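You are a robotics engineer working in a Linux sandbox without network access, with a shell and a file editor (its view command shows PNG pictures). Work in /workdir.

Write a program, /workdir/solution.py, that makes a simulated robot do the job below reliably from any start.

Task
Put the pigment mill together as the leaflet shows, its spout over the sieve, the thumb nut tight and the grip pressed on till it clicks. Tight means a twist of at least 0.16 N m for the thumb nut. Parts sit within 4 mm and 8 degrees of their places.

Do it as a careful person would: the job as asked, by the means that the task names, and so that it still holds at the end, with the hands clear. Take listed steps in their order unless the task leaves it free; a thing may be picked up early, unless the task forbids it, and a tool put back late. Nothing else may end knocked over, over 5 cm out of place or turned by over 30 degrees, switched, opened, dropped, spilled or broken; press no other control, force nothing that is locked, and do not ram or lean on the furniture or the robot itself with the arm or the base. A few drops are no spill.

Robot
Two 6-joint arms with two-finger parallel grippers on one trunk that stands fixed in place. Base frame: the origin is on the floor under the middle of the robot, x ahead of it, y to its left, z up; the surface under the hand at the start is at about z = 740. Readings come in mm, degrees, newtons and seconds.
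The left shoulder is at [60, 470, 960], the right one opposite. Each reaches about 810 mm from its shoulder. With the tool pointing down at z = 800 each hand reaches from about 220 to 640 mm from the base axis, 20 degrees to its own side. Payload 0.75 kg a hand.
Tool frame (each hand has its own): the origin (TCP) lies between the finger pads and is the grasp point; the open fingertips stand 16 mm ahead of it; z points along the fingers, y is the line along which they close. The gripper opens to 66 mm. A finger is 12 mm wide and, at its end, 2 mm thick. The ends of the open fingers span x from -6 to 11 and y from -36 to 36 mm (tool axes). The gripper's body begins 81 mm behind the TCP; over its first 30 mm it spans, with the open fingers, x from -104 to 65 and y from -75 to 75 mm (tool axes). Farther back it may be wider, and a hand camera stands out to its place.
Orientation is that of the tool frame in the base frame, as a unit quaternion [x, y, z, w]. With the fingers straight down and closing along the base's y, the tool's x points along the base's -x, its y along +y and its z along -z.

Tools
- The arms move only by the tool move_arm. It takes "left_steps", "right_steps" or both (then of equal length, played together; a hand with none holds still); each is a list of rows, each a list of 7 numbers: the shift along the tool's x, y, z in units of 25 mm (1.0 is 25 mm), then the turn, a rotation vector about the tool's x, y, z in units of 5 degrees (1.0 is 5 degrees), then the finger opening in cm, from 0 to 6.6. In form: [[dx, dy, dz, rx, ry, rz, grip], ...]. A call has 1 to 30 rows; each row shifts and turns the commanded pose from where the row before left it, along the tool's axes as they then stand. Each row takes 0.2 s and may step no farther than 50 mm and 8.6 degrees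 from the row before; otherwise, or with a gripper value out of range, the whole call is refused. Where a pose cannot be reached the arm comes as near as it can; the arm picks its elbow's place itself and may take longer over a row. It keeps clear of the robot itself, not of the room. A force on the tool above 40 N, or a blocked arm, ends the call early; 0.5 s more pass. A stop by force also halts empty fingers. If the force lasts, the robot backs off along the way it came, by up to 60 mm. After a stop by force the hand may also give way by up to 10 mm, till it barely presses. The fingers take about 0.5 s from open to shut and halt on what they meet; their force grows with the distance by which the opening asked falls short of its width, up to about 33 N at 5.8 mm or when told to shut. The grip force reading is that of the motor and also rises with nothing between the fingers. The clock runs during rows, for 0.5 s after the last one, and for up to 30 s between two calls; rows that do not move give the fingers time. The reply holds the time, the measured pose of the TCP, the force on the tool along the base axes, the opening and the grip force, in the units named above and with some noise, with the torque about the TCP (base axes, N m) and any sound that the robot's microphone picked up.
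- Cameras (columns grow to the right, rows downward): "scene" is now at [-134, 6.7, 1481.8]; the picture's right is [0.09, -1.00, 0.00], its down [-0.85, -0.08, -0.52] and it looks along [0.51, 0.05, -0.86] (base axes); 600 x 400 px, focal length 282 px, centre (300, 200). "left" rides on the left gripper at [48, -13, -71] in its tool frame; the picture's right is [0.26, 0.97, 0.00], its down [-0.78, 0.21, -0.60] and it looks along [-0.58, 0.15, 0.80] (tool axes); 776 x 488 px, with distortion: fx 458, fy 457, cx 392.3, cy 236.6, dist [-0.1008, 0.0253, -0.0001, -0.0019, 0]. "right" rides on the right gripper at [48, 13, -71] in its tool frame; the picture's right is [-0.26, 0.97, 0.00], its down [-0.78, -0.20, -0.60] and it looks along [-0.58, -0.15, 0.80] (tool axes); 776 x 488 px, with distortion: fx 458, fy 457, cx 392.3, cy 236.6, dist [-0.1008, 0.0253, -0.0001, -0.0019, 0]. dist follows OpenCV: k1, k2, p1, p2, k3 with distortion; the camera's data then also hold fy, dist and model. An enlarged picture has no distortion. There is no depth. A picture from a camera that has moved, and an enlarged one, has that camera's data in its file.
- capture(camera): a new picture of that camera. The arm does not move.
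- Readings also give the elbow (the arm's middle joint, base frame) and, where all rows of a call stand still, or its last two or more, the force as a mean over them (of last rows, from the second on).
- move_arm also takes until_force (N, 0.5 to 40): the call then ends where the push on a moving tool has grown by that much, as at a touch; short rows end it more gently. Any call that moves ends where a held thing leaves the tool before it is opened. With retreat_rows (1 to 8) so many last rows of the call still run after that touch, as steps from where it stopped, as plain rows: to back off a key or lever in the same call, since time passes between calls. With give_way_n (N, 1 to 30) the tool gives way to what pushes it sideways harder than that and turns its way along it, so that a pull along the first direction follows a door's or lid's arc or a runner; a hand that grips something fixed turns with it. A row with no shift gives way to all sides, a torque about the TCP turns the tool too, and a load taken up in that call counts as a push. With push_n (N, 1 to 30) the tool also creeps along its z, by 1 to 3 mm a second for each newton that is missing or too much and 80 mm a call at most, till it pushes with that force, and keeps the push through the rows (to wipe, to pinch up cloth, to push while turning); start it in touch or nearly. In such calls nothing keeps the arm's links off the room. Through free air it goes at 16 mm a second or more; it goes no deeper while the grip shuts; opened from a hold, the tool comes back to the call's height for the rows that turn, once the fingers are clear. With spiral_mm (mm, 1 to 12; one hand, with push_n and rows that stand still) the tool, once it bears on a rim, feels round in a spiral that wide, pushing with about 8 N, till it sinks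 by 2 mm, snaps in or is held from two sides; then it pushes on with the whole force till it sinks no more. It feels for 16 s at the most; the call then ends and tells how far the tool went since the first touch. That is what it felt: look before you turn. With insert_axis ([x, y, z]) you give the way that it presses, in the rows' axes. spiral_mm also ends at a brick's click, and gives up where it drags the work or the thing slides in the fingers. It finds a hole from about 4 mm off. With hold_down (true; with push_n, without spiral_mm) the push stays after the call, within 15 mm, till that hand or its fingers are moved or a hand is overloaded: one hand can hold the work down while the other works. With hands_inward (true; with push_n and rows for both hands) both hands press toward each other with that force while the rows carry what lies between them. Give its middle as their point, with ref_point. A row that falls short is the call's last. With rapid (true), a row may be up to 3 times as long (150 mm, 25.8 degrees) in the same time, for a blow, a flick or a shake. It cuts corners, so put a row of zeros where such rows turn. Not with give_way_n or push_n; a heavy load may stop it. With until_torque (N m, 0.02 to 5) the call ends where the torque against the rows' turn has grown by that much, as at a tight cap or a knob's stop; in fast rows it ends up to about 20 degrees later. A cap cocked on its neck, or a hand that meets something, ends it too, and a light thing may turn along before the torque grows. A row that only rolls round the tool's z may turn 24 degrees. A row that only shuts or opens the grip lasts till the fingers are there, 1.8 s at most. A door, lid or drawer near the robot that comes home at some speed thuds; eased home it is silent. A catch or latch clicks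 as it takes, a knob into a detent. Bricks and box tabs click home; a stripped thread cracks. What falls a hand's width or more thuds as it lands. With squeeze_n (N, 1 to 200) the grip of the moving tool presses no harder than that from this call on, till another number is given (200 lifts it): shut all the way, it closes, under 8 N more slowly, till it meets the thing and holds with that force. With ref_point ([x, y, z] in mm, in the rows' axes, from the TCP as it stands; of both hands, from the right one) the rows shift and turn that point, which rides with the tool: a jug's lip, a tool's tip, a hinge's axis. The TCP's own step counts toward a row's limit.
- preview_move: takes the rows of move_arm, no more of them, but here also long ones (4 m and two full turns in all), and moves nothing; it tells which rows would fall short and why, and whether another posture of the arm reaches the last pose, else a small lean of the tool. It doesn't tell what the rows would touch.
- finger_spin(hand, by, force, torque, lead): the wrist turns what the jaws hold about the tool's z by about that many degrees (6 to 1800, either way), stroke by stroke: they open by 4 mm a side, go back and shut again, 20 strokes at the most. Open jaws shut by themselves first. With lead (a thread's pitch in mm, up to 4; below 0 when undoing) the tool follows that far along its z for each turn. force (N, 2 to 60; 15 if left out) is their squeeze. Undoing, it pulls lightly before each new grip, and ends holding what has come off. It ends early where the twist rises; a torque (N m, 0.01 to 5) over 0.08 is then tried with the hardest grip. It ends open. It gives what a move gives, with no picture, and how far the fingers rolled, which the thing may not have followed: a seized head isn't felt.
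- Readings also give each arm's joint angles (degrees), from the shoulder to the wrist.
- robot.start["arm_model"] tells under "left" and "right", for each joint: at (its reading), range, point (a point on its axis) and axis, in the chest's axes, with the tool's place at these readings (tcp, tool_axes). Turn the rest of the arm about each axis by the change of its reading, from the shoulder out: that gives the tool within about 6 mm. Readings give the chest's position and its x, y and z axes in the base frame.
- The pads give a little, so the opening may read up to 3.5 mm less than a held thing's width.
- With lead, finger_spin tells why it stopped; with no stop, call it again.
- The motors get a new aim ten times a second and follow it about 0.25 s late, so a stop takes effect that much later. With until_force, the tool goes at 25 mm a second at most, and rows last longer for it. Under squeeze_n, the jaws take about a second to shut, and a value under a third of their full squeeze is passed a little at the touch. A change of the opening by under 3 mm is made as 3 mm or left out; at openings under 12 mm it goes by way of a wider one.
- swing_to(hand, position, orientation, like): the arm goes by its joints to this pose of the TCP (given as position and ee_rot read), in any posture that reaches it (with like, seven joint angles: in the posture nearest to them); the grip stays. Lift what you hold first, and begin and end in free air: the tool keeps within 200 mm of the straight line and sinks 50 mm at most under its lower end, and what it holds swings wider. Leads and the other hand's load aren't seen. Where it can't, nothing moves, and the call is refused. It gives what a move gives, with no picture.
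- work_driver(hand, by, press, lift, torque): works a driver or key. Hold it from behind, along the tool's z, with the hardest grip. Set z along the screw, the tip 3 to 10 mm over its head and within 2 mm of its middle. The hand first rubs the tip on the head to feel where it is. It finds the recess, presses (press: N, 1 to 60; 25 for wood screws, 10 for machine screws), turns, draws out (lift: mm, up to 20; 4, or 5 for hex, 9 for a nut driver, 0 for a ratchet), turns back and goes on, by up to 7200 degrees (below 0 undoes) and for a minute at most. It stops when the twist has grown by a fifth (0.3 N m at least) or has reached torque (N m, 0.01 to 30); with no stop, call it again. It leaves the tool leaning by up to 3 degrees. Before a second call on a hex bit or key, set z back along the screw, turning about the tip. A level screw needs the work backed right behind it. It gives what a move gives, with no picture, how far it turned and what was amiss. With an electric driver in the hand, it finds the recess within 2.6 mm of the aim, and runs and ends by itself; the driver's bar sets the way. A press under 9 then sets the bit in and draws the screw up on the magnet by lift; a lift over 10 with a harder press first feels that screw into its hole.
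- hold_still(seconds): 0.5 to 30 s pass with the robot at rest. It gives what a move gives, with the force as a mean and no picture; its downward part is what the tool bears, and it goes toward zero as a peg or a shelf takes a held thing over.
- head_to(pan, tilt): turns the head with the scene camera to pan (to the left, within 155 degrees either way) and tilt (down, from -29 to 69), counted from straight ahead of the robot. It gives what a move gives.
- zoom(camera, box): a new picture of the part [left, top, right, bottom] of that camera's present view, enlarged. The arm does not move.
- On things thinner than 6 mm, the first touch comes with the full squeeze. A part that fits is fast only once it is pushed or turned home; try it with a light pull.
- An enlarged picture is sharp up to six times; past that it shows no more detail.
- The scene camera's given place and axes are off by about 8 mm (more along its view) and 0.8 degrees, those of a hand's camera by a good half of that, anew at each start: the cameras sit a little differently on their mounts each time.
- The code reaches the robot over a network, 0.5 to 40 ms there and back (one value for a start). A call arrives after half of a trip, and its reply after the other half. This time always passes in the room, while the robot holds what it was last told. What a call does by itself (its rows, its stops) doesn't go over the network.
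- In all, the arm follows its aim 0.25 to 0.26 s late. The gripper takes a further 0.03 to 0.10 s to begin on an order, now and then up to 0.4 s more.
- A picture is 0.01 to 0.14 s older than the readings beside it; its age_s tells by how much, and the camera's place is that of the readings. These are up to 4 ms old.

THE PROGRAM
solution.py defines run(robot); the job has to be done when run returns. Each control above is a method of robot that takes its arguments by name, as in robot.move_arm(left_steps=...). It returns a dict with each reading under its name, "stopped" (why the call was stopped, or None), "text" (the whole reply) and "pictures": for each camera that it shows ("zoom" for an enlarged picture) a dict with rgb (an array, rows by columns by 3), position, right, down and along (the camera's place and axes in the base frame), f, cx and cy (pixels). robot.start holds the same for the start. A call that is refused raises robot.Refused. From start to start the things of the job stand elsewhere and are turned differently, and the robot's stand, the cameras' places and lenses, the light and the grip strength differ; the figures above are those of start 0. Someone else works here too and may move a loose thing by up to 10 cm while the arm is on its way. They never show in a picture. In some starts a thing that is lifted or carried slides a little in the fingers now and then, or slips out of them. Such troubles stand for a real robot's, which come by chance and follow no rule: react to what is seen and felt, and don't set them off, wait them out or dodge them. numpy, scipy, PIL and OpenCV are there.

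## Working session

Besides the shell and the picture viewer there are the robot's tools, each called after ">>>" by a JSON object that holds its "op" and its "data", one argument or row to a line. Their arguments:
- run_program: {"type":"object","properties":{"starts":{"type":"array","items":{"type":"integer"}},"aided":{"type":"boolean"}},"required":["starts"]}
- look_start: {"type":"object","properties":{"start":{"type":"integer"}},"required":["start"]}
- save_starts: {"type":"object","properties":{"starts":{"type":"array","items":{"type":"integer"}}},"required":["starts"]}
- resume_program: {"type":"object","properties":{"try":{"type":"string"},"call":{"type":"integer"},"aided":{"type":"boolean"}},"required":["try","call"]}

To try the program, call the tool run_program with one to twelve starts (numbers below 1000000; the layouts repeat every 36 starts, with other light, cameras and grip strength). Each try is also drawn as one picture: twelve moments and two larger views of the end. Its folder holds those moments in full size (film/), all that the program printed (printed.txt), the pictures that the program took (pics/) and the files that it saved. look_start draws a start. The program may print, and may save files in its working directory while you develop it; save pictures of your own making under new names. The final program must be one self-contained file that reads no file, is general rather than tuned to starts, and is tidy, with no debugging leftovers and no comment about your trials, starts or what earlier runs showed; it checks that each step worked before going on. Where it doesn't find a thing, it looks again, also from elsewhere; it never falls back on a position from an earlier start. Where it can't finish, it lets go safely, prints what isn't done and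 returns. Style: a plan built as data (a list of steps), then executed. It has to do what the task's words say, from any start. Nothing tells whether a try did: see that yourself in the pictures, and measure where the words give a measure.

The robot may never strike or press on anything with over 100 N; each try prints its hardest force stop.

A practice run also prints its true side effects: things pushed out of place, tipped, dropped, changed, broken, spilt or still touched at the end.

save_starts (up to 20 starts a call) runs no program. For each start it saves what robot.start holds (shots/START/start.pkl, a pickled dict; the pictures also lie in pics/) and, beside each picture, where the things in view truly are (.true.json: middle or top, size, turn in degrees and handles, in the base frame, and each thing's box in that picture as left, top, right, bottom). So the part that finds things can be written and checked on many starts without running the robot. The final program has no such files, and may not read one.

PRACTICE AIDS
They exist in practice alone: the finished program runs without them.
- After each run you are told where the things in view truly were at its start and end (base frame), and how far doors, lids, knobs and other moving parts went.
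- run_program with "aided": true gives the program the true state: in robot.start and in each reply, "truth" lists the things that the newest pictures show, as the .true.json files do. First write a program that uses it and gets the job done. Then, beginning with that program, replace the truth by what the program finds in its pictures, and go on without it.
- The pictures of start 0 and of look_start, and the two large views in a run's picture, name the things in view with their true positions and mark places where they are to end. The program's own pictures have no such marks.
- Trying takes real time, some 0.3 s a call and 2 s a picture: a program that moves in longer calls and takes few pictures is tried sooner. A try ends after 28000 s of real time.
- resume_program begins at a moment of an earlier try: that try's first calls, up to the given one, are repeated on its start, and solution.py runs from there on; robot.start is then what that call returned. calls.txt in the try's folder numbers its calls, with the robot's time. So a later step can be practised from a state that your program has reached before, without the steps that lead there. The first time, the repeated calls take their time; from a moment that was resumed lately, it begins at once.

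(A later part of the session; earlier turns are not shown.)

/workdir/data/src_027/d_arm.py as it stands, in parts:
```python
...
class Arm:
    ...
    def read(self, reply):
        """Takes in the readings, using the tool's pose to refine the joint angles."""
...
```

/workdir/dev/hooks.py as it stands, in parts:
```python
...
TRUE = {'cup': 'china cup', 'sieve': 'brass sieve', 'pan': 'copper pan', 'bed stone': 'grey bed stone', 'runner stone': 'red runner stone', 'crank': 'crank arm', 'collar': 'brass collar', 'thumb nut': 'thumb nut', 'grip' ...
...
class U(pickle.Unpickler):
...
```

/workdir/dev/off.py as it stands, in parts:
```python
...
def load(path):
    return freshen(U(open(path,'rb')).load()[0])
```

```bash
cd /workdir && awk -F'[][ ]' '$2>=495 && $2<=526' runs/027_start73/log.txt | cut -c1-260; grep -n "find thumb\|confirm thumb" runs/027_start73/log.txt | head -8 | cut -c1-200
```

```text
[505 721s 1069] slid [ 0.04  0.49 -0.   -0.   -0.    0.05]
[505 721s 1073] route thumb nut 5.69 [(0.03, 'right'), (1.66, 'left')] [[489.0, -146.0, 752.0], [296.0, -62.0, 740.0], [571.0, 45.0, 909.0]]
[505 721s 1073]  grasp right z [ 0.1  -0.03 -0.99] -> [-0.13 -0.   -0.99] q [  39.77   46.85   73.6    -7.97   53.68 -122.23] [57.91 42.73 84.95  4.95 54.57 54.49] skew 0.0
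[507 732s 1081] #192 spot thumb nut 0.81 [-1.93  1.81 -0.92  5.19  2.04 -0.29]
[507 732s 1081]    true [191. -81.   8.] yaw 150 tilt 0 | mine [189.92 -83.89   7.39] yaw 90.4 tilt 6.6
[509 733s 1083] #193 spot thumb nut 0.8 [ 1.17 -1.93  1.3  -4.98 -3.5  -0.39]
[509 733s 1083]    true [191. -81.   8.] yaw 150 tilt 0 | mine [191.12 -83.24   8.75] yaw 89.9 tilt 0.6
[510 735s 1085]   settle [-0.11 -0.01  0.01  0.06  0.05  0.13]
[511 736s 1088] width 30.0
[513 739s 1092] #194 hand thumb nut 0.65 [-0.16 -0.27 -0.32  0.06  0.56  0.93]
[516 748s 1106] #195 hand thumb nut 0.59 [ 0.17  0.08  0.41 -0.65  1.06  0.4 ]
[517 751s 1109]   settle [-0.31  0.68  0.07 -0.16 -0.09 -0.01]
[519 754s 1112] REPLY move_arm None ['heard: thud, thud']
[520 756s 1115] route thumb nut 1.66 [(1.66, 'left')] [[296.0, -63.0, 740.0], [571.0, 45.0, 909.0]]
[520 756s 1115]  grasp left z [-0.19 -0.68 -0.71] -> [ 0.67 -0.24 -0.71] q [  55.99   50.37   82.94   67.12   35.35 -102.78] [ 46.14  42.72  61.02 -32.35  38.11  46.06] skew 0.0
[524 769s 1127] #196 spot thumb nut 0.48 [ 31.77   1.06  13.91 -56.54 -76.31  57.54]
[524 769s 1127]    true [ 105. -276. -744.] yaw -16 tilt 0 | mine [ 105.66 -252.51    2.08] yaw 0.2 tilt 89.7
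[524 769s 1127] TROUBLE screw_on (<<run_path>.Fitter object at 0x7efd035bde80>, 'thumb nut') the thumb nut is not where it was 
14:[25 13s 59] find thumb nut 0.81 [ 489.68 -146.28  760.28] 2.0 
347:[536 778s 1141] find thumb nut 0.49 [295.84 -62.71 748.59] 0.0 
348:[538 786s 1149] find thumb nut 0.39 [295.84 -62.71 748.59] 0.0 
349:[542 798s 1161] find thumb nut 0.37 [295.84 -62.71 748.59] 0.0 
350:[546 809s 1171] find thumb nut 0.46 [295.84 -62.71 748.59] 0.0 
351:[550 818s 1180] find thumb nut 0.46 [295.84 -62.71 748.59] 0.0 
352:[554 829s 1190] find thumb nut 0.6 [295.84 -62.71 748.59] 0.0 
353:[558 841s 1201] find thumb nut 0.32 [295.84 -62.71 748.59] 0.0 
```

```bash
cd /workdir && ls runs/027_start77/pics | head -5; python3 - <<'E'
import cv2, numpy as np, json, glob
ims=[]
for r in ('027_start77','027_start80','027_start89','027_start52'):
    f=sorted(glob.glob(f'runs/{r}/pics/*scene*.png'))
    print(r,f[:2])
    ims.append(cv2.resize(cv2.imread(f[1]),(900,600),interpolation=cv2.INTER_CUBIC))
cv2.imwrite('/tmp/m.jpg',np.vstack([np.hstack(ims[:2]),np.hstack(ims[2:])]))
E
grep -n "TABLE_FRONT" src/*.py | cut -c1-160
```

```text
000_left.json
000_left.png
000_right.json
000_right.png
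000_scene.json
027_start77 ['runs/027_start77/pics/000_scene.png', 'runs/027_start77/pics/010_scene.png']
027_start80 ['runs/027_start80/pics/000_scene.png', 'runs/027_start80/pics/010_scene.png']
027_start89 ['runs/027_start89/pics/000_scene.png', 'runs/027_start89/pics/010_scene.png']
027_start52 ['runs/027_start52/pics/000_scene.png', 'runs/027_start52/pics/010_scene.png']
src/c_shapes.py:7:TABLE_FRONT = 225.0
src/e_plan.py:184:        spots = spots[(np.ptp(levels, axis=1) == 0) & (spots[:, 0] > TABLE_FRONT + radius + 40)]
src/e_plan.py:286:            if clearance(track, np.zeros(len(skin)), self.clutter(part) + [self.board]).min() < 0 or track[..., 0].min() < TABLE_FRONT + 30:
```

View /tmp/m.jpg

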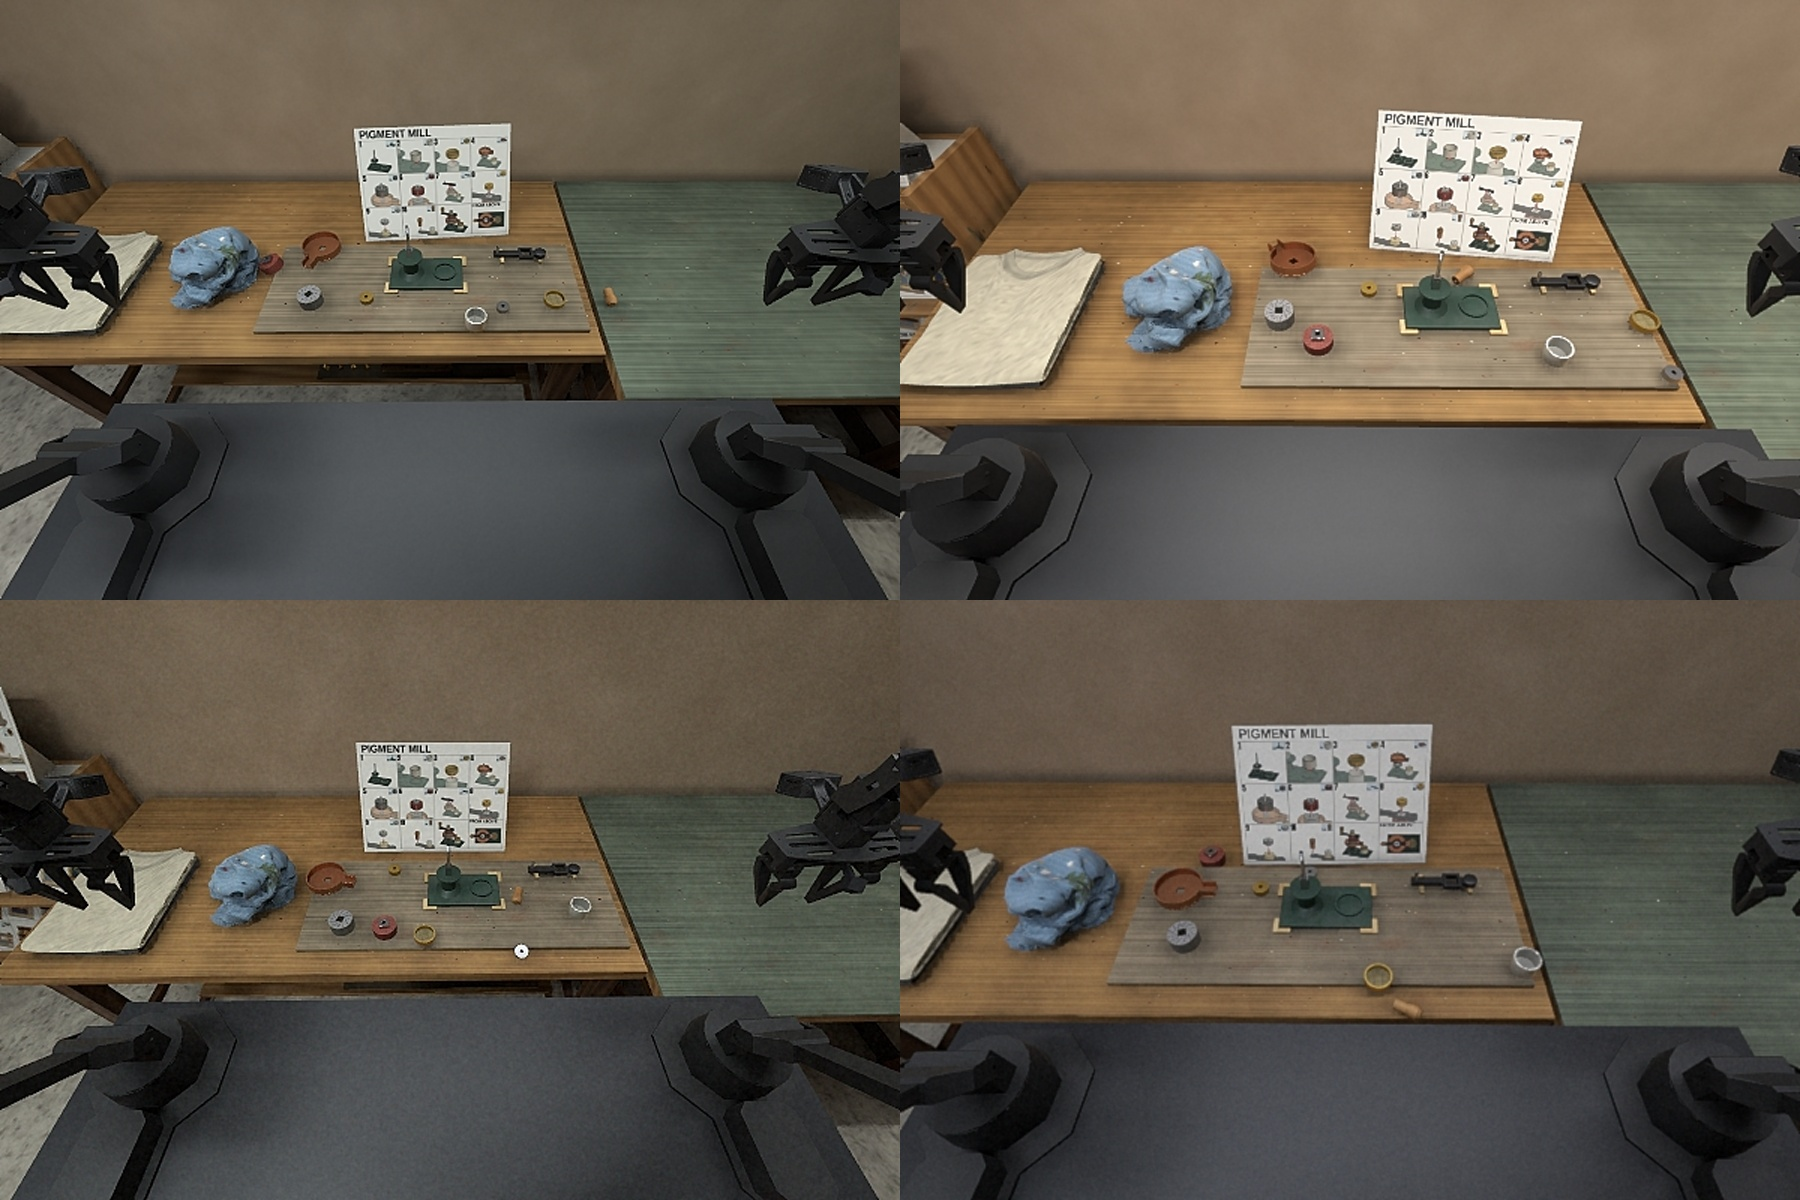

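```bash
cd /workdir && awk -F'[][ ]' '($2>=88 && $2<=125) || ($2>=360 && $2<=490)' runs/027_start52/log.txt | grep -v "settle\|slid \[" | cut -c1-250
```

```text
[96 118s 225] route thumb nut 8.12 [(3.87, 'left'), (0.25, 'left')] [[571.0, 94.0, 752.0], [356.0, 249.0, 752.0], [479.0, 95.0, 909.0]]
[96 118s 225]  grasp left z [-0.01 -0.61 -0.8 ] -> [-0.3  -0.53 -0.79] q [ 27.55  62.97  50.05  37.47  57.18 101.29] [ 19.26  33.06 114.31  44.67  53.52  46.51] skew 0.0
[98 136s 234] #16 spot thumb nut 0.85 [-0.72  0.31 -0.   -2.19 -0.45 -1.08]
[98 136s 234]    true [ 0. 92.  8.] yaw -151 tilt 0 | mine [-0.25 91.9   8.26] yaw 88.4 tilt 2.0
[100 137s 236] #17 spot thumb nut 0.89 [-0.32  0.75  0.42  1.4   0.84 -0.12]
[100 137s 236]    true [ 0. 92.  8.] yaw -151 tilt 0 | mine [-0.79 91.71  8.68] yaw 88.3 tilt 1.1
[102 141s 240] width 30.4
[103 143s 243] REPLY move_arm stopped in row 8 (left hand): the held thing left the tool; the commanded pose is now the measured one ['stopped in row 8 (left hand): the held thing left the tool; the commanded pose is now the measured one']
[104 144s 243] TROUBLE set_ready (<<run_path>.Fitter object at 0x7f7f25fb9e80>,) the left arm was stopped: stopped in row 8 (left hand): the held thing left the tool; the commanded pose is now the measured one 
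[110 155s 251] CHECKPOINT trouble110 110
[125 155s 269] find thumb nut 0.73 [570.61  94.39 760.46] 1.0 
[125 155s 280] route grip 8.22 [(2.71, 'right'), (1.51, 'left')] [[260.0, -78.0, 750.0], [366.0, -2.0, 766.0], [478.0, 173.0, 895.0]]
[125 155s 280]  grasp right z [-0.27 -0.11 -0.96] -> [-0.07  0.11 -0.99] q [57.24 41.63 88.86 11.39 66.27 -8.37] [ 54.64  53.28  60.46   8.34  65.84 111.68] skew 0.0
[367 455s 681] route runner stone 0.47 [(0.47, 'left')] [[632.0, 327.0, 740.0], [479.0, 95.0, 859.0]]
[367 455s 681]  grasp left z [ 0.38  0.07 -0.92] -> [ 0.27 -0.27 -0.92] q [ 19.68  49.89  73.29 -21.87  38.61  47.01] [43.41 32.95 79.85 -2.12 45.28  1.6 ] skew 0.0
[369 463s 688] #107 spot runner stone 0.19 [ 42.55  -3.74  -0.63 -12.72   2.23   0.08]
[369 463s 688]    true [-254.  217.    5.] yaw -38 tilt 0 | mine [-232.26  195.28    3.63] yaw -34.7 tilt 12.7
[369 463s 688] TROUBLE place (<<run_path>.Fitter object at 0x7f7f25fb9e80>, 'runner stone') the runner stone is not where it was 
[373 471s 694] CHECKPOINT trouble373 373
[388 471s 701] find runner stone 0.84 [699.   348.84 756.58] 1.0 
[388 471s 704] route runner stone 2.62 [(2.62, 'left')] [[699.0, 349.0, 740.0], [479.0, 95.0, 859.0]]
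[388 471s 704]  grasp left z [ 0.43 -0.56 -0.71] -> [-0.18 -0.68 -0.71] q [  2.65  60.54  60.6   52.39  41.7  -84.46] [ 29.5   41.25  73.71  46.86  63.8  -94.63] skew 0.0
[390 480s 710] #109 spot runner stone 0.78 [-2.93  0.78  1.34 -0.3   0.62 -0.27]
[390 480s 710]    true [-254.  217.    5.] yaw -38 tilt 0 | mine [-255.51  216.7     5.82] yaw -38.1 tilt 0.1
[392 481s 712] #110 spot runner stone 0.79 [-0.07  0.16  0.42  0.11 -0.11  0.15]
[392 481s 712]    true [-254.  217.    5.] yaw -38 tilt 0 | mine [-255.63  216.6     6.24] yaw -37.9 tilt 0.1
[394 484s 715] width 57.3
[396 487s 718] #111 hand runner stone 0.8 [-0.33  0.1  -0.45 -0.16  0.02  0.49]
[397 490s 721] REPLY move_arm stopped in row 6 (left hand): the held thing left the tool; the commanded pose is now the measured one ['stopped in row 6 (left hand): the held thing left the tool; the commanded pose is now the measured one']
[398 490s 722] TROUBLE place (<<run_path>.Fitter object at 0x7f7f25fb9e80>, 'runner stone') the left arm was stopped: stopped in row 6 (left hand): the held thing left the tool; the commanded pose is now the measured one 
[403 499s 728] CHECKPOINT trouble403 403
[418 499s 738] find runner stone 0.84 [687.78 351.37 756.96] 0.0 
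[418 499s 740] route runner stone 1.1 [(1.1, 'left')] [[688.0, 351.0, 740.0], [479.0, 95.0, 859.0]]
[418 499s 740]  grasp left z [ 0.37 -0.34 -0.86] -> [ 0.5  -0.   -0.87] q [  6.78  57.21  61.18  24.35  40.41 129.69] [  51.99   34.77   79.63  -33.72   50.35 -107.58] skew 0.0
[420 509s 746] #113 spot runner stone 0.86 [-2.06  0.92  2.22  0.09 -0.07  1.41]
[420 509s 747]    true [-257.  207.    5.] yaw -41 tilt 0 | mine [-258.04  206.14    7.09] yaw -41.3 tilt 0.6
[422 511s 749] #114 spot runner stone 0.91 [-0.03 -0.23 -0.24 -0.3   0.01  0.05]
[422 511s 749]    true [-257.  207.    5.] yaw -41 tilt 0 | mine [-257.9   206.12    6.85] yaw -41.3 tilt 0.5
[424 514s 752] width 54.6
[425 517s 754] REPLY move_arm stopped in row 7 (left hand): the held thing left the tool; the commanded pose is now the measured one ['stopped in row 7 (left hand): the held thing left the tool; the commanded pose is now the measured one']
[426 518s 754] TROUBLE place (<<run_path>.Fitter object at 0x7f7f25fb9e80>, 'runner stone') the left arm was stopped: stopped in row 7 (left hand): the held thing left the tool; the commanded pose is now the measured one 
[432 530s 763] CHECKPOINT trouble432 432
[447 530s 771] find runner stone 0.84 [689.68 350.68 756.65] 1.0 
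[447 530s 775] route runner stone 1.14 [(1.14, 'left')] [[690.0, 351.0, 740.0], [479.0, 95.0, 859.0]]
[447 530s 775]  grasp left z [ 0.45 -0.41 -0.79] -> [ 0.61 -0.   -0.79] q [  5.39  55.95  67.32  40.09  33.58 114.12] [ 54.03  33.68  84.83 -46.13  45.96 -95.73] skew 0.0
[449 541s 781] #116 spot runner stone 0.86 [-2.47  0.5   2.17 -0.33 -0.14  0.48]
[449 541s 781]    true [-256.  208.    5.] yaw -42 tilt 0 | mine [-257.13  207.49    6.72] yaw -42.3 tilt 0.7
[451 542s 783] #117 spot runner stone 0.86 [-0.07  0.28  0.19  0.29  0.24  0.03]
[451 542s 784]    true [-256.  208.    5.] yaw -42 tilt 0 | mine [-257.32  207.48    6.91] yaw -42.2 tilt 0.5
[453 546s 786] width 55.0
[455 548s 790] #118 hand runner stone 0.91 [-0.89 -0.01 -0.1  -0.15  0.05 -0.03]
[456 553s 796] REPLY move_arm stopped in row 10 (left hand): the held thing left the tool; the commanded pose is now the measured one ['stopped in row 10 (left hand): the held thing left the tool; the commanded pose is now the measured one']
[457 554s 796] TROUBLE place (<<run_path>.Fitter object at 0x7f7f25fb9e80>, 'runner stone') the left arm was stopped: stopped in row 10 (left hand): the held thing left the tool; the commanded pose is now the measured one 
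[462 562s 802] CHECKPOINT trouble462 462
[477 562s 809] find runner stone 0.85 [654.97 343.48 756.46] 0.0 
[477 562s 812] route runner stone 0.68 [(0.68, 'left')] [[655.0, 343.0, 740.0], [479.0, 95.0, 859.0]]
[477 562s 812]  grasp left z [ 0.24 -0.3  -0.92] -> [ 0.38 -0.   -0.92] q [  8.49  54.96  63.24  17.76  47.45 128.33] [  49.9    36.75   73.53  -23.52   56.7  -117.  ] skew 0.0
[479 572s 818] #120 spot runner stone 0.92 [-2.06  0.25  2.52 -0.23 -0.15  0.79]
[479 572s 818]    true [-249.  174.    5.] yaw 39 tilt 0 | mine [-249.54  173.31    6.89] yaw 39.4 tilt 0.5
[481 574s 821] #121 spot runner stone 0.92 [ 0.02  0.25 -0.21  0.04  0.15  0.05]
[481 574s 821]    true [-249.  174.    5.] yaw 39 tilt 0 | mine [-249.78  173.38    6.68] yaw 39.4 tilt 0.4
[484 579s 825] width 54.6
[486 581s 828] #122 hand runner stone 0.83 [-0.31  0.08 -0.41 -0.11  0.05 -0.46]
[489 599s 850] watch 3.66 hidden 0.33 sight [ 0.11  0.97 -0.24] dist 210.0
```

```bash
cd /workdir && awk -F'[][ ]' '($2>=186 && $2<=235)' runs/027_start80/log.txt | grep -v "settle\|slid \[" | cut -c1-250; ls runs/027_start80/v | tail -12; cat dev/off.py; cat dev/m.py
```

```text
[194 226s 386] route pan 9.94 [(3.06, 'left'), (2.88, 'right')] [[622.0, 130.0, 749.0], [441.0, -28.0, 752.0], [483.0, -165.0, 822.0]]
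[194 226s 386]  grasp left z [ 0.37 -0.05 -0.93] -> [ 0.47 -0.16 -0.87] q [  29.51   55.1    60.25  -10.23   43.89 -148.75] [  55.08   46.39   79.86  -32.21   32.53 -117.45] skew 0.0
[196 236s 395] #52 spot pan 0.13 [ -20.09   14.64    4.81  -11.22   -5.35 -121.07]
[196 236s 395]    true [-216.  192.   -1.] yaw 150 tilt 0 | mine [-296.65  123.17   13.47] yaw 10.5 tilt 2.3
[196 236s 395] TROUBLE place (<<run_path>.Fitter object at 0x7f9868db5e80>, 'pan') the pan is not where it was 
[200 246s 402] CHECKPOINT trouble200 200
[215 246s 414] find pan 0.84 [670.79  39.33 751.39] 0.0 
[215 246s 415] TROUBLE place (<<run_path>.Fitter object at 0x7f9868db5e80>, 'pan') no hand can get at the pan 
[217 254s 419] CHECKPOINT trouble217 217
[232 254s 426] TROUBLE place (<<run_path>.Fitter object at 0x7f9868db5e80>, 'pan') no hand can get at the pan 
[234 256s 428] CHECKPOINT trouble234 234
049_measure_sieve.jpg
050_measure_sieve.jpg
051_parts.jpg
052_spot_pan.jpg
053_parts.jpg
054_parts.jpg
055_parts.jpg
056_parts.jpg
057_parts.jpg
058_parts.jpg
059_parts.jpg
060_parts.jpg
import glob,sys
exec(''.join(open(f).read() for f in sorted(glob.glob('/workdir/src/*.py')))+open('/workdir/dev/hooks.py').read())
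DEV['log']=sys.stdout
class Fake:
    start=None
DEV['robot']=Fake()
def load(path):
    return freshen(U(open(path,'rb')).load()[0])
import sys,glob,cv2,numpy as np
# usage: m.py rundir n1 n2 ... [-w width] -> /tmp/m.jpg
a=sys.argv[1:]; w=900
if '-w' in a: i=a.index('-w'); w=int(a[i+1]); del a[i:i+2]
d=glob.glob('/workdir/runs/'+a[0]+'*')[0]; ims=[]
for n in a[1:]:
    p=glob.glob(f'{d}/v/{int(n):03d}_*')[0] if n.isdigit() else glob.glob(f'{d}/{n}*')[0]
    im=cv2.imread(p); im=cv2.resize(im,(w,int(w*488/776)),interpolation=cv2.INTER_AREA); cv2.putText(im,p.split('/')[-1],(5,18),0,.55,(255,255,255),2); ims.append(im)
c=2 if w>650 else 3
while len(ims)%c: ims.append(ims[0]*0)
cv2.imwrite('/tmp/m.jpg',np.vstack([np.hstack(ims[i:i+c]) for i in range(0,len(ims),c)]),[1,88])
```

```bash
cd /workdir && ls shots | tr '\n' ' '; ls shots/0 shots/0/pics 2>/dev/null | head; python3 - <<'E'
import json,glob,numpy as np
f=glob.glob('shots/0/**/*scene*.true.json',recursive=True)[0]
d=json.load(open(f)); print(type(d), str(d)[:300])
for s in sorted(glob.glob('shots/*'),key=lambda x:int(x.split('/')[-1])):
    f=glob.glob(s+'/**/*scene*.true.json',recursive=True)[0]
    d=json.load(open(f)); th=d if isinstance(d,list) else d.get('things')
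    T={t['name']:t for t in th}
    if s=='shots/0': print(list(T))
    st=np.array(T['mill stand']['centre'])+(0,40,0)
    out=[]
    for n,t in T.items():
        if n in ('china cup','brass sieve','copper pan','grey bed stone','red runner stone','crank arm','brass collar','thumb nut','wooden grip','mill stand'): continue
        c=np.array(t.get('centre',t.get('top')))-st
        out.append(f"{n[:8]} {-c[1]:.0f},{c[0]:.0f},{t.get('centre',t.get('top'))[2]:.0f} {t.get('size')} y{t.get('yaw')} t{t.get('tilt')}")
    print(s[6:],' | '.join(o for o in out if not o.startswith(('board','work b'))))
E
```

```text
0 1 10 11 12 13 14 15 16 17 18 19 2 3 4 5 6 7 8 9 shots/0:
pics
start.pkl

shots/0/pics:
000_left.json
000_left.png
000_left.true.json
000_right.json
000_right.png
<class 'dict'> {'time_s': 0.0, 'things': [{'name': 'china cup', 'centre': [609.0, -310.0, 764.0], 'size': [50.0, 50.0, 34.0], 'yaw': -23.0, 'tilt': 22, 'foot_top_z': [736.0, 792.0], 'box': [402, 126, 419, 141]}, {'name': 'brass sieve', 'centre': [334.0, -283.0, 762.0], 'size': [52.0, 52.0, 20.0], 'yaw': -4.0, 'til
['china cup', 'brass sieve', 'copper pan', 'grey bed stone', 'red runner stone', 'crank arm', 'brass collar', 'thumb nut', 'wooden grip', 'mill stand', 'mill work board']
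0 mill wor 35,-30,751 [800.0, 300.0, 22.0] y-90.0 t0
1 mill wor 35,-30,751 [800.0, 300.0, 22.0] y-90.0 t0
2 mill wor 35,-30,751 [800.0, 300.0, 22.0] y-90.0 t0 | blue wor -512,8,784 None yNone tNone
3 mill wor 35,-30,751 [800.0, 300.0, 22.0] y-90.0 t0 | blue wor -513,8,784 None yNone tNone
4 mill wor 35,-30,751 [800.0, 300.0, 22.0] y-90.0 t0 | mill lea 13,247,873 [420.0, 193.0, 265.0] y-86.0 t0
5 mill wor 35,-30,751 [800.0, 300.0, 22.0] y-90.0 t0
6 mill wor 35,-30,751 [800.0, 300.0, 22.0] y-90.0 t0
7 mill wor 35,-30,751 [800.0, 300.0, 22.0] y-90.0 t0 | blue wor -512,8,784 None yNone tNone
8 mill wor 35,-30,751 [800.0, 300.0, 22.0] y-90.0 t0 | blue wor -512,8,784 None yNone tNone
9 mill wor 35,-30,751 [800.0, 300.0, 22.0] y-90.0 t0 | blue wor -512,8,784 None yNone tNone | mill lea 40,270,873 [420.0, 193.0, 265.0] y-85.0 t0
10 mill wor 35,-30,751 [800.0, 300.0, 22.0] y-90.0 t0 | blue wor -513,8,784 None yNone tNone
11 mill wor 35,-30,751 [800.0, 300.0, 22.0] y-90.0 t0
12 mill wor 35,-30,751 [800.0, 300.0, 22.0] y-90.0 t0 | blue wor -513,8,784 None yNone tNone
13 mill wor 35,-30,751 [800.0, 300.0, 22.0] y-90.0 t0 | mill lea 55,262,873 [420.0, 193.0, 265.0] y-84.0 t0 | blue wor -512,8,784 None yNone tNone
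14 mill wor 35,-30,751 [800.0, 300.0, 22.0] y-90.0 t0 | blue wor -513,8,784 None yNone tNone
15 mill wor 35,-30,751 [800.0, 300.0, 22.0] y-90.0 t0 | mill lea 32,259,873 [420.0, 193.0, 265.0] y-84.0 t0 | blue wor -512,8,784 None yNone tNone
16 mill wor 35,-30,751 [800.0, 300.0, 22.0] y-90.0 t0
17 mill wor 35,-30,751 [800.0, 300.0, 22.0] y-90.0 t0
18 mill wor 35,-30,751 [800.0, 300.0, 22.0] y-90.0 t0
19 mill wor 35,-30,751 [800.0, 300.0, 22.0] y-90.0 t0
```

```bash
cd /workdir && ls data data/survey; cat dev/sv.py; python3 - <<'E'
import json,glob,numpy as np,pickle
np.set_printoptions(precision=0,suppress=True)
exec(open('dev/off.py').read())
for r in sorted(glob.glob('runs/02[4-7]*')):
    fs=sorted(glob.glob(r+'/ck_1.pkl'))
    if not fs: continue
    try: f,_,T=U(open(fs[0],'rb')).load()
    except Exception as e: print(r,e); continue
    st=np.array(T['mill stand']['centre'])+(0,40,0); out=[]
    for n,t in T.items():
        if n in TRUE.values() or n in('mill stand','mill work board'): continue
        c=np.array(t.get('centre',t.get('top')))-st
        out.append(f"{n[:10]} {-c[1]:.0f},{c[0]:.0f},{t.get('centre',t.get('top'))[2]:.0f} {t.get('size')} y{t.get('yaw')} t{t.get('tilt')}")
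    print(r[5:],int(r.split('start')[1])%36,' | '.join(out)[:200])
E
```

```text
data:
src_027
survey

data/survey:
36.pkl
37.pkl
38.pkl
39.pkl
40.pkl
41.pkl
42.pkl
43.pkl
44.pkl
45.pkl
46.pkl
47.pkl
48.pkl
49.pkl
50.pkl
51.pkl
52.pkl
53.pkl
54.pkl
55.pkl
gt.pkl
exec(open('/workdir/dev/ds.py').read())
def survey(n):
    s=pickle.load(open(f'/workdir/data/survey/{n}.pkl','rb')); f=load('/workdir/runs/016_start18/ck_ready.pkl')
    b=f.bench; b.parts=f.parts=mill_parts(); b.board.T=b.stand.T=s['board']; b.stand.shape=stand_shape()
    for a,q in zip(f.arms,s['q']): a.calibration[:]=0; a.trim=np.eye(4); a.q=q; a.tool.T=a.tool_at(q)
    b.deck=b.fixtures[1]
    v=mkview(s); f.lookout.eye=v.frame; DEV['truth']=s['truth']; DEV['draw']=False
    return f,v,s
024_start37 1 
024_start41 5 
024_start42 6 
024_start44 8 mill leafl 97,265,873 [420.0, 193.0, 265.0] y-96.0 t0 | blue work  -513,8,784 None yNone tNone
025_start36 0 blue work  -512,8,784 None yNone tNone
025_start39 3 
025_start40 4 blue work  -512,8,784 None yNone tNone
025_start43 7 blue work  -513,8,784 None yNone tNone
025_start45 9 blue work  -513,8,784 None yNone tNone
025_start46 10 blue work  -513,8,784 None yNone tNone
025_start47 11 blue work  -513,8,784 None yNone tNone
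025_start48 12 mill leafl 1,254,873 [420.0, 193.0, 265.0] y-92.0 t0 | blue work  -513,8,784 None yNone tNone
025_start52 16 mill leafl 51,236,873 [420.0, 193.0, 265.0] y-89.0 t0
025_start53 17 
025_start55 19 
026_start36 0 blue work  -512,8,784 None yNone tNone
026_start38 2 blue work  -512,8,784 None yNone tNone
026_start39 3 
026_start48 12 mill leafl 1,254,873 [420.0, 193.0, 265.0] y-92.0 t0 | blue work  -513,8,784 None yNone tNone
026_start49 13 blue work  -512,8,784 None yNone tNone
026_start50 14 blue work  -512,8,784 None yNone tNone
026_start51 15 blue work  -512,8,784 None yNone tNone
026_start52 16 mill leafl 51,236,873 [420.0, 193.0, 265.0] y-89.0 t0
026_start54 18 blue work  -512,8,784 None yNone tNone
026_start79 7 blue work  -513,8,784 None yNone tNone
027_start50 14 blue work  -512,8,784 None yNone tNone
027_start51 15 blue work  -512,8,784 None yNone tNone
027_start52 16 mill leafl 51,236,873 [420.0, 193.0, 265.0] y-89.0 t0
027_start73 1 
027_start77 5 blue work  -512,8,784 None yNone tNone
027_start80 8 mill leafl 97,265,873 [420.0, 193.0, 265.0] y-96.0 t0 | blue work  -513,8,784 None yNone tNone
027_start81 9 
027_start82 10 blue work  -513,8,784 None yNone tNone
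027_start83 11 blue work  -512,8,784 None yNone tNone
027_start89 17 blue work  -512,8,784 None yNone tNone
```

```bash
cd /workdir && python3 dev/m.py 027_start80 51 53 && cat src/b_vision.py
```

```text
# ----------------------------------------------------------------------------
# Seeing: shapes are fitted to the edges in pictures
# ----------------------------------------------------------------------------


class Frame:
    """A pose relative to a parent frame, with the shape that stands there."""

    def __init__(self, T, parent=None, shape=None):
        self.T, self.parent, self.shape = T.copy(), parent, shape

    @property
    def world(self):
        return self.T if self.parent is None else self.parent.world @ self.T

    def chain(self):
        return [self] + ([] if self.parent is None else self.parent.chain())


class View:
    """A picture, with the frame of the camera that took it."""

    BINS = 8
    TONE_MIX = np.float32([[0.33, 0.34, 0.33], [1.3, -1.3, 0], [0.6, 0.6, -1.2]])

    def __init__(self, picture, frame):
        self.frame = frame
        self.rgb = np.asarray(picture["rgb"])[..., :3]
        self.size = np.array(self.rgb.shape[1::-1])
        self.f = np.array([picture["f"], picture.get("fy", picture["f"])], float)
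        self.centre = np.array([picture["cx"], picture["cy"]], float) - 0.5
        self.dist = np.array(picture["dist"], float) if picture.get("dist") is not None else np.zeros(5)
        self.tones = cv2.transform(np.log(cv2.GaussianBlur(np.float32(self.rgb) + 25, (0, 0), 0.7)), self.TONE_MIX)
        self.maps = {}

    def pixels(self, points):
        """Pixel places of points in the world; far outside for those behind the camera."""
        p = apply(inv(self.frame.world), points)
        x, y = np.moveaxis(p[..., :2] / np.maximum(p[..., 2:], 1e-3), -1, 0)
        k1, k2, p1, p2, _ = self.dist
        r2 = np.minimum(x * x + y * y, 1.5)
        gain = 1 + k1 * r2 + k2 * r2 * r2
        return np.stack([x * gain + 2 * p1 * x * y + p2 * (r2 + 2 * x * x),
                         y * gain + p1 * (r2 + 2 * y * y) + 2 * p2 * x * y], -1) * self.f + self.centre

    def ray(self, pixel):
        camera = np.array([[self.f[0], 0, self.centre[0]], [0, self.f[1], self.centre[1]], [0, 0, 1]])
        xy = cv2.undistortPoints(np.array(pixel, float).reshape(1, 1, 2), camera, self.dist).ravel()
        return unit(self.frame.world[:3, :3] @ np.r_[xy, 1])

    def inside(self, pixels, border=3):
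        return ((pixels > border) & (pixels < self.size - 1 - border)).all(-1)

    def sample(self, image, pixels):
        flat = np.float32(pixels).reshape(len(pixels), -1, 2)
        values = cv2.remap(image, flat, None, cv2.INTER_LINEAR, borderMode=cv2.BORDER_REPLICATE)
        return values.reshape(pixels.shape[:-1] + image.shape[2:])

    def edge_maps(self, step):
        """Edge strength (0 to 1) in each direction, at one value for every step pixels."""
        if step not in self.maps:
            xx, yy, xy = np.zeros((3, *self.tones.shape[:2]), np.float32)
            for channel in range(3):
                tone = cv2.GaussianBlur(self.tones[..., channel], (0, 0), 0.6 if step <= 2 else 1.0)
                gx, gy = (cv2.Sobel(tone, cv2.CV_32F, *d, ksize=3, scale=1 / 8) for d in ((1, 0), (0, 1)))
                for total, a, b in ((xx, gx, gx), (yy, gy, gy), (xy, gx, gy)):
                    total += a * b
            floor = (0.022 if step <= 2 else 0.017) ** 2
            maps = []
            for a in np.arange(self.BINS, dtype=np.float32) * np.pi / self.BINS:
                across = xx * np.cos(a) ** 2 + yy * np.sin(a) ** 2 + xy * np.sin(2 * a)
                strength = np.maximum(4 * across - 3 * (xx + yy), 0) / (xx + yy + floor)
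                if step > 2:
                    strength = cv2.dilate(strength, np.ones((3, 3), np.uint8) if step <= 4 else np.ones((5, 5), np.uint8))
                strength = cv2.GaussianBlur(strength, (0, 0), 0.4 * step)
                maps.append(np.ascontiguousarray(strength[::step, ::step]))
            self.maps[step] = maps
        return self.maps[step]


def visible_from(eye, points, things, own=None):
    """Which points no thing hides; things other than own may ask for a margin."""
    clear = np.ones(len(points), bool)
    for thing in things:
        back = inv(thing.world)
        slack = 0.35 if thing is own else getattr(thing.shape, "slack", 0.35)
        clear[clear] = ~thing.shape.hides(apply(back, eye), apply(back, points[clear]), slack)
    return clear


def outline(view, body, others=(), spacing=5.0, most=400, border=3):
    """The body's visible edge samples: own points, pixels, normals in the picture, weights (shared where edges coincide)."""
    T = body.world
    own, tangents, weights = body.shape.edges(apply(inv(T), view.frame.world[:3, 3]))
    points = apply(T, own)
    pixels = view.pixels(points)
    run = view.pixels(points + tangents @ T[:3, :3].T * Shape.SPACING) - pixels
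    length = norm(run, axis=1) * view.inside(pixels, border)
    spacing = max(spacing, length.sum() / (1.5 * most))
    walked = np.floor(np.cumsum(length) / spacing)
    keep = np.flatnonzero(np.diff(walked, prepend=0) > 0)
    keep = keep[visible_from(view.frame.world[:3, 3], points[keep], [body] + [o for o in others if o is not body], body)]
    tangents, apart = run[keep] / length[keep, None], pixels[keep] - pixels[keep, None]
    along, across = np.einsum("ijk,ik->ij", apart, tangents), np.einsum("ijk,ik->ij", apart, tangents[:, ::-1] * (1, -1))
    crowd = (np.maximum(1 - np.abs(along) / spacing, 0) * (np.abs(across) < 1.5)).sum(1)
    return own[keep], pixels[keep], tangents[:, ::-1] * (1, -1), weights[keep] / crowd


def edge_peaks(view, pixels, normals, reach):
    """Along each normal: the offsets and the strengths (0 to 1) of the edges found."""
    offsets = np.arange(-reach - 2, reach + 2.1, 0.5)
    sideways = normals[:, ::-1] * (1, -1)
    grid = (pixels[:, None, None] + normals[:, None, None] * offsets[:, None, None]
            + sideways[:, None, None] * np.array([-2.0, -0.7, 0.7, 2.0])[:, None])
    tones = view.sample(view.tones, grid)
    profile = tones.mean(2)
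    slope = norm(profile[:, 3:] - profile[:, :-3], axis=2) / 1.5
    skew = norm(tones[:, :, 3] - tones[:, :, 0], axis=2)[:, 2:-3] / 4
    left, middle, right = slope[:, :-2], slope[:, 1:-1], slope[:, 2:]
    peak = (middle > left) & (middle >= right)
    between = 0.25 * (left - right) / np.minimum(left - 2 * middle + right, -1e-9)
    strength = peak * middle ** 2 / (middle ** 2 + 0.022 ** 2 + 5 * skew ** 2)
    best = np.argsort(-strength, axis=1)[:, :max(2, min(6, int(reach)))]
    places = offsets[2:-3] + 0.25 + np.clip(between, -0.25, 0.25)
    return np.take_along_axis(places, best, 1), np.take_along_axis(strength, best, 1)


def fit(pairs, spreads, things=(), reaches=(8, 4, 2), spacing=5.0, most=400):
    """Adjusts frames so that each (view, body) pair's edges match the picture.

    spreads tells for each frame how far it may be off: (mm, degrees), or six values.
    Returns each pair's share of matched edges and its count of samples."""
    loose, expected, size = list(spreads), [frame.T for frame in spreads], 6 * len(spreads)
    stiffness = np.concatenate([np.repeat(s, 6 // len(s)) for s in spreads.values()] + [[]]) ** -2.0
    scores = []
    for reach in reaches:
        terms = []
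        for view, body in pairs:
            own, pixels, normals, weights = outline(view, body, things, spacing, most)
            if len(own) < 4:
                terms.append(None)
                continue
            points = apply(body.world, own)
            slope = np.stack([((view.pixels(points + 0.01 * d) - pixels) * normals).sum(1) for d in np.eye(3)], 1) * 100
            J = np.zeros((len(own), size))
            for i, frame in enumerate(loose):
                sign = (frame in body.chain()) - (frame in view.frame.chain())
                axes = np.eye(3) if frame.parent is None else frame.parent.world[:3, :3]
                lever = np.radians(np.cross(points - frame.world[:3, 3], slope))
                J[:, 6 * i:6 * i + 6] = sign * np.c_[slope @ axes, lever @ axes]
            terms.append((J, weights, *edge_peaks(view, pixels, normals, reach)))
        drift = np.concatenate([gap(T, frame.T) for T, frame in zip(expected, loose)] + [[]])
        step = np.zeros(size)
        for width in np.geomspace(0.6 * reach, max(0.2 * reach, 0.55), 7):
            H, g, scores = np.diag(stiffness), -stiffness * drift, []
            for term in terms:
                if term is None:
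                    scores.append((0.0, 0))
                    continue
                J, weights, places, strength = term
                miss = places - (J @ step)[:, None]
                pull = strength ** 2 * np.exp(-0.5 * (miss / width) ** 2)
                trust = weights[:, None] * pull / (pull.sum(1, keepdims=True) + 0.15) / (1.0 + width ** 2)
                H = H + J.T @ (J * trust.sum(1)[:, None])
                g = g + J.T @ (trust * places).sum(1)
                match = (strength * np.exp(-0.5 * (miss / 1.0) ** 2)).max(1)
                scores.append((float(match @ weights / weights.sum()), len(J)))
            step = np.linalg.solve(H, g)
        for i, frame in enumerate(loose):
            frame.T = nudge(frame.T, step[6 * i:6 * i + 6])
    return scores


def normal_bins(normals):
    return np.round(np.arctan2(normals[:, 1], normals[:, 0]) / np.pi * View.BINS).astype(int) % View.BINS


def scan(pairs, frame, things, reaches, count):
    """The shifts of a frame, within these reaches along the three axes, at which the pairs' edges match best."""
    steps = np.stack(np.meshgrid(*(np.arange(-reach, reach + 0.1, 0.8) for reach in reaches), indexing="ij"), -1)
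    scores = -3 * ((steps / reaches) ** 2).sum(-1)
    for view, body in pairs:
        sign = (frame in body.chain()) - (frame in view.frame.chain())
        if sign:
            own, _, normals, weights = outline(view, body, things, 10, 60)
            maps = np.pad(np.array(view.edge_maps(4)), ((0, 0), (0, 1), (0, 1)))
            cells = np.round(view.pixels(apply(body.world, own) + sign * steps[..., None, :]) / 4)
            x, y = np.moveaxis(np.clip(cells, -1, np.array(maps.shape[:0:-1]) - 1).astype(int), -1, 0)
            scores += maps[normal_bins(normals), y, x] @ weights
    peaks = scores >= maximum_filter(scores, 3)
    return steps[peaks][np.argsort(-scores[peaks])[:count]]


def slide(view, pixels, normals, weights, reach, step):
    """Slides an outline over the picture: the edge scores for all shifts within reach pixels."""
    maps, n = view.edge_maps(step), int(np.ceil(reach / step))
    height, width = maps[0].shape
    total = np.zeros((2 * n + 1, 2 * n + 1), np.float32)
    for (x, y), b, w in zip((np.round(pixels / step).astype(int) - n).tolist(), normal_bins(normals).tolist(), weights.tolist()):
        x0, y0, x1, y1 = max(x, 0), max(y, 0), min(x + 2 * n + 1, width), min(y + 2 * n + 1, height)
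        if x1 > x0 and y1 > y0:
            total[y0 - y:y1 - y, x0 - x:x1 - x] += w * maps[b][y0:y1, x0:x1]
    return total / max(weights.sum(), 1e-6)


def best_shifts(scores, step, count):
    """The highest local peaks of slide's result, as (score, shift in pixels)."""
    rows, columns = np.nonzero(scores >= cv2.dilate(scores, np.ones((5, 5), np.uint8)))
    order = np.argsort(-scores[rows, columns])[:count]
    return [(float(scores[rows[i], columns[i]]), (np.array([columns[i], rows[i]]) - len(scores) // 2) * step)
            for i in order]


def matches(view, body, things, reach, step=4, count=1):
    """Where a body's outline fits best within reach pixels: (score, its middle pixel, shift) for each place."""
    _, pixels, normals, weights = outline(view, body, things, most=250, border=-reach / 2)
    if len(pixels) < 12:
        return []
    scores = slide(view, pixels, normals, weights, reach, step)
    return [(score, pixels.mean(0), offset) for score, offset in best_shifts(scores, step, count)]


def swing_camera(view, frame, middle, offset):
    """Turns a frame about the camera so that what was expected at a pixel lies at its offset place."""
    eye = pose(view.frame.world[:3, 3])
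    frame.T = eye @ turn_onto(view.ray(middle + offset), view.ray(middle)) @ inv(eye) @ frame.T


def level_point(view, pixel, height):
    """The point at this height that a pixel shows."""
    eye, ray = view.frame.world[:3, 3], view.ray(pixel)
    return eye + ray * (height - eye[2]) / min(ray[2], -0.05)


def camera_pose(picture):
    R = np.c_[picture["right"], picture["down"], picture["along"]]
    return pose(picture["position"], Rotation.from_matrix(R).as_matrix())
```

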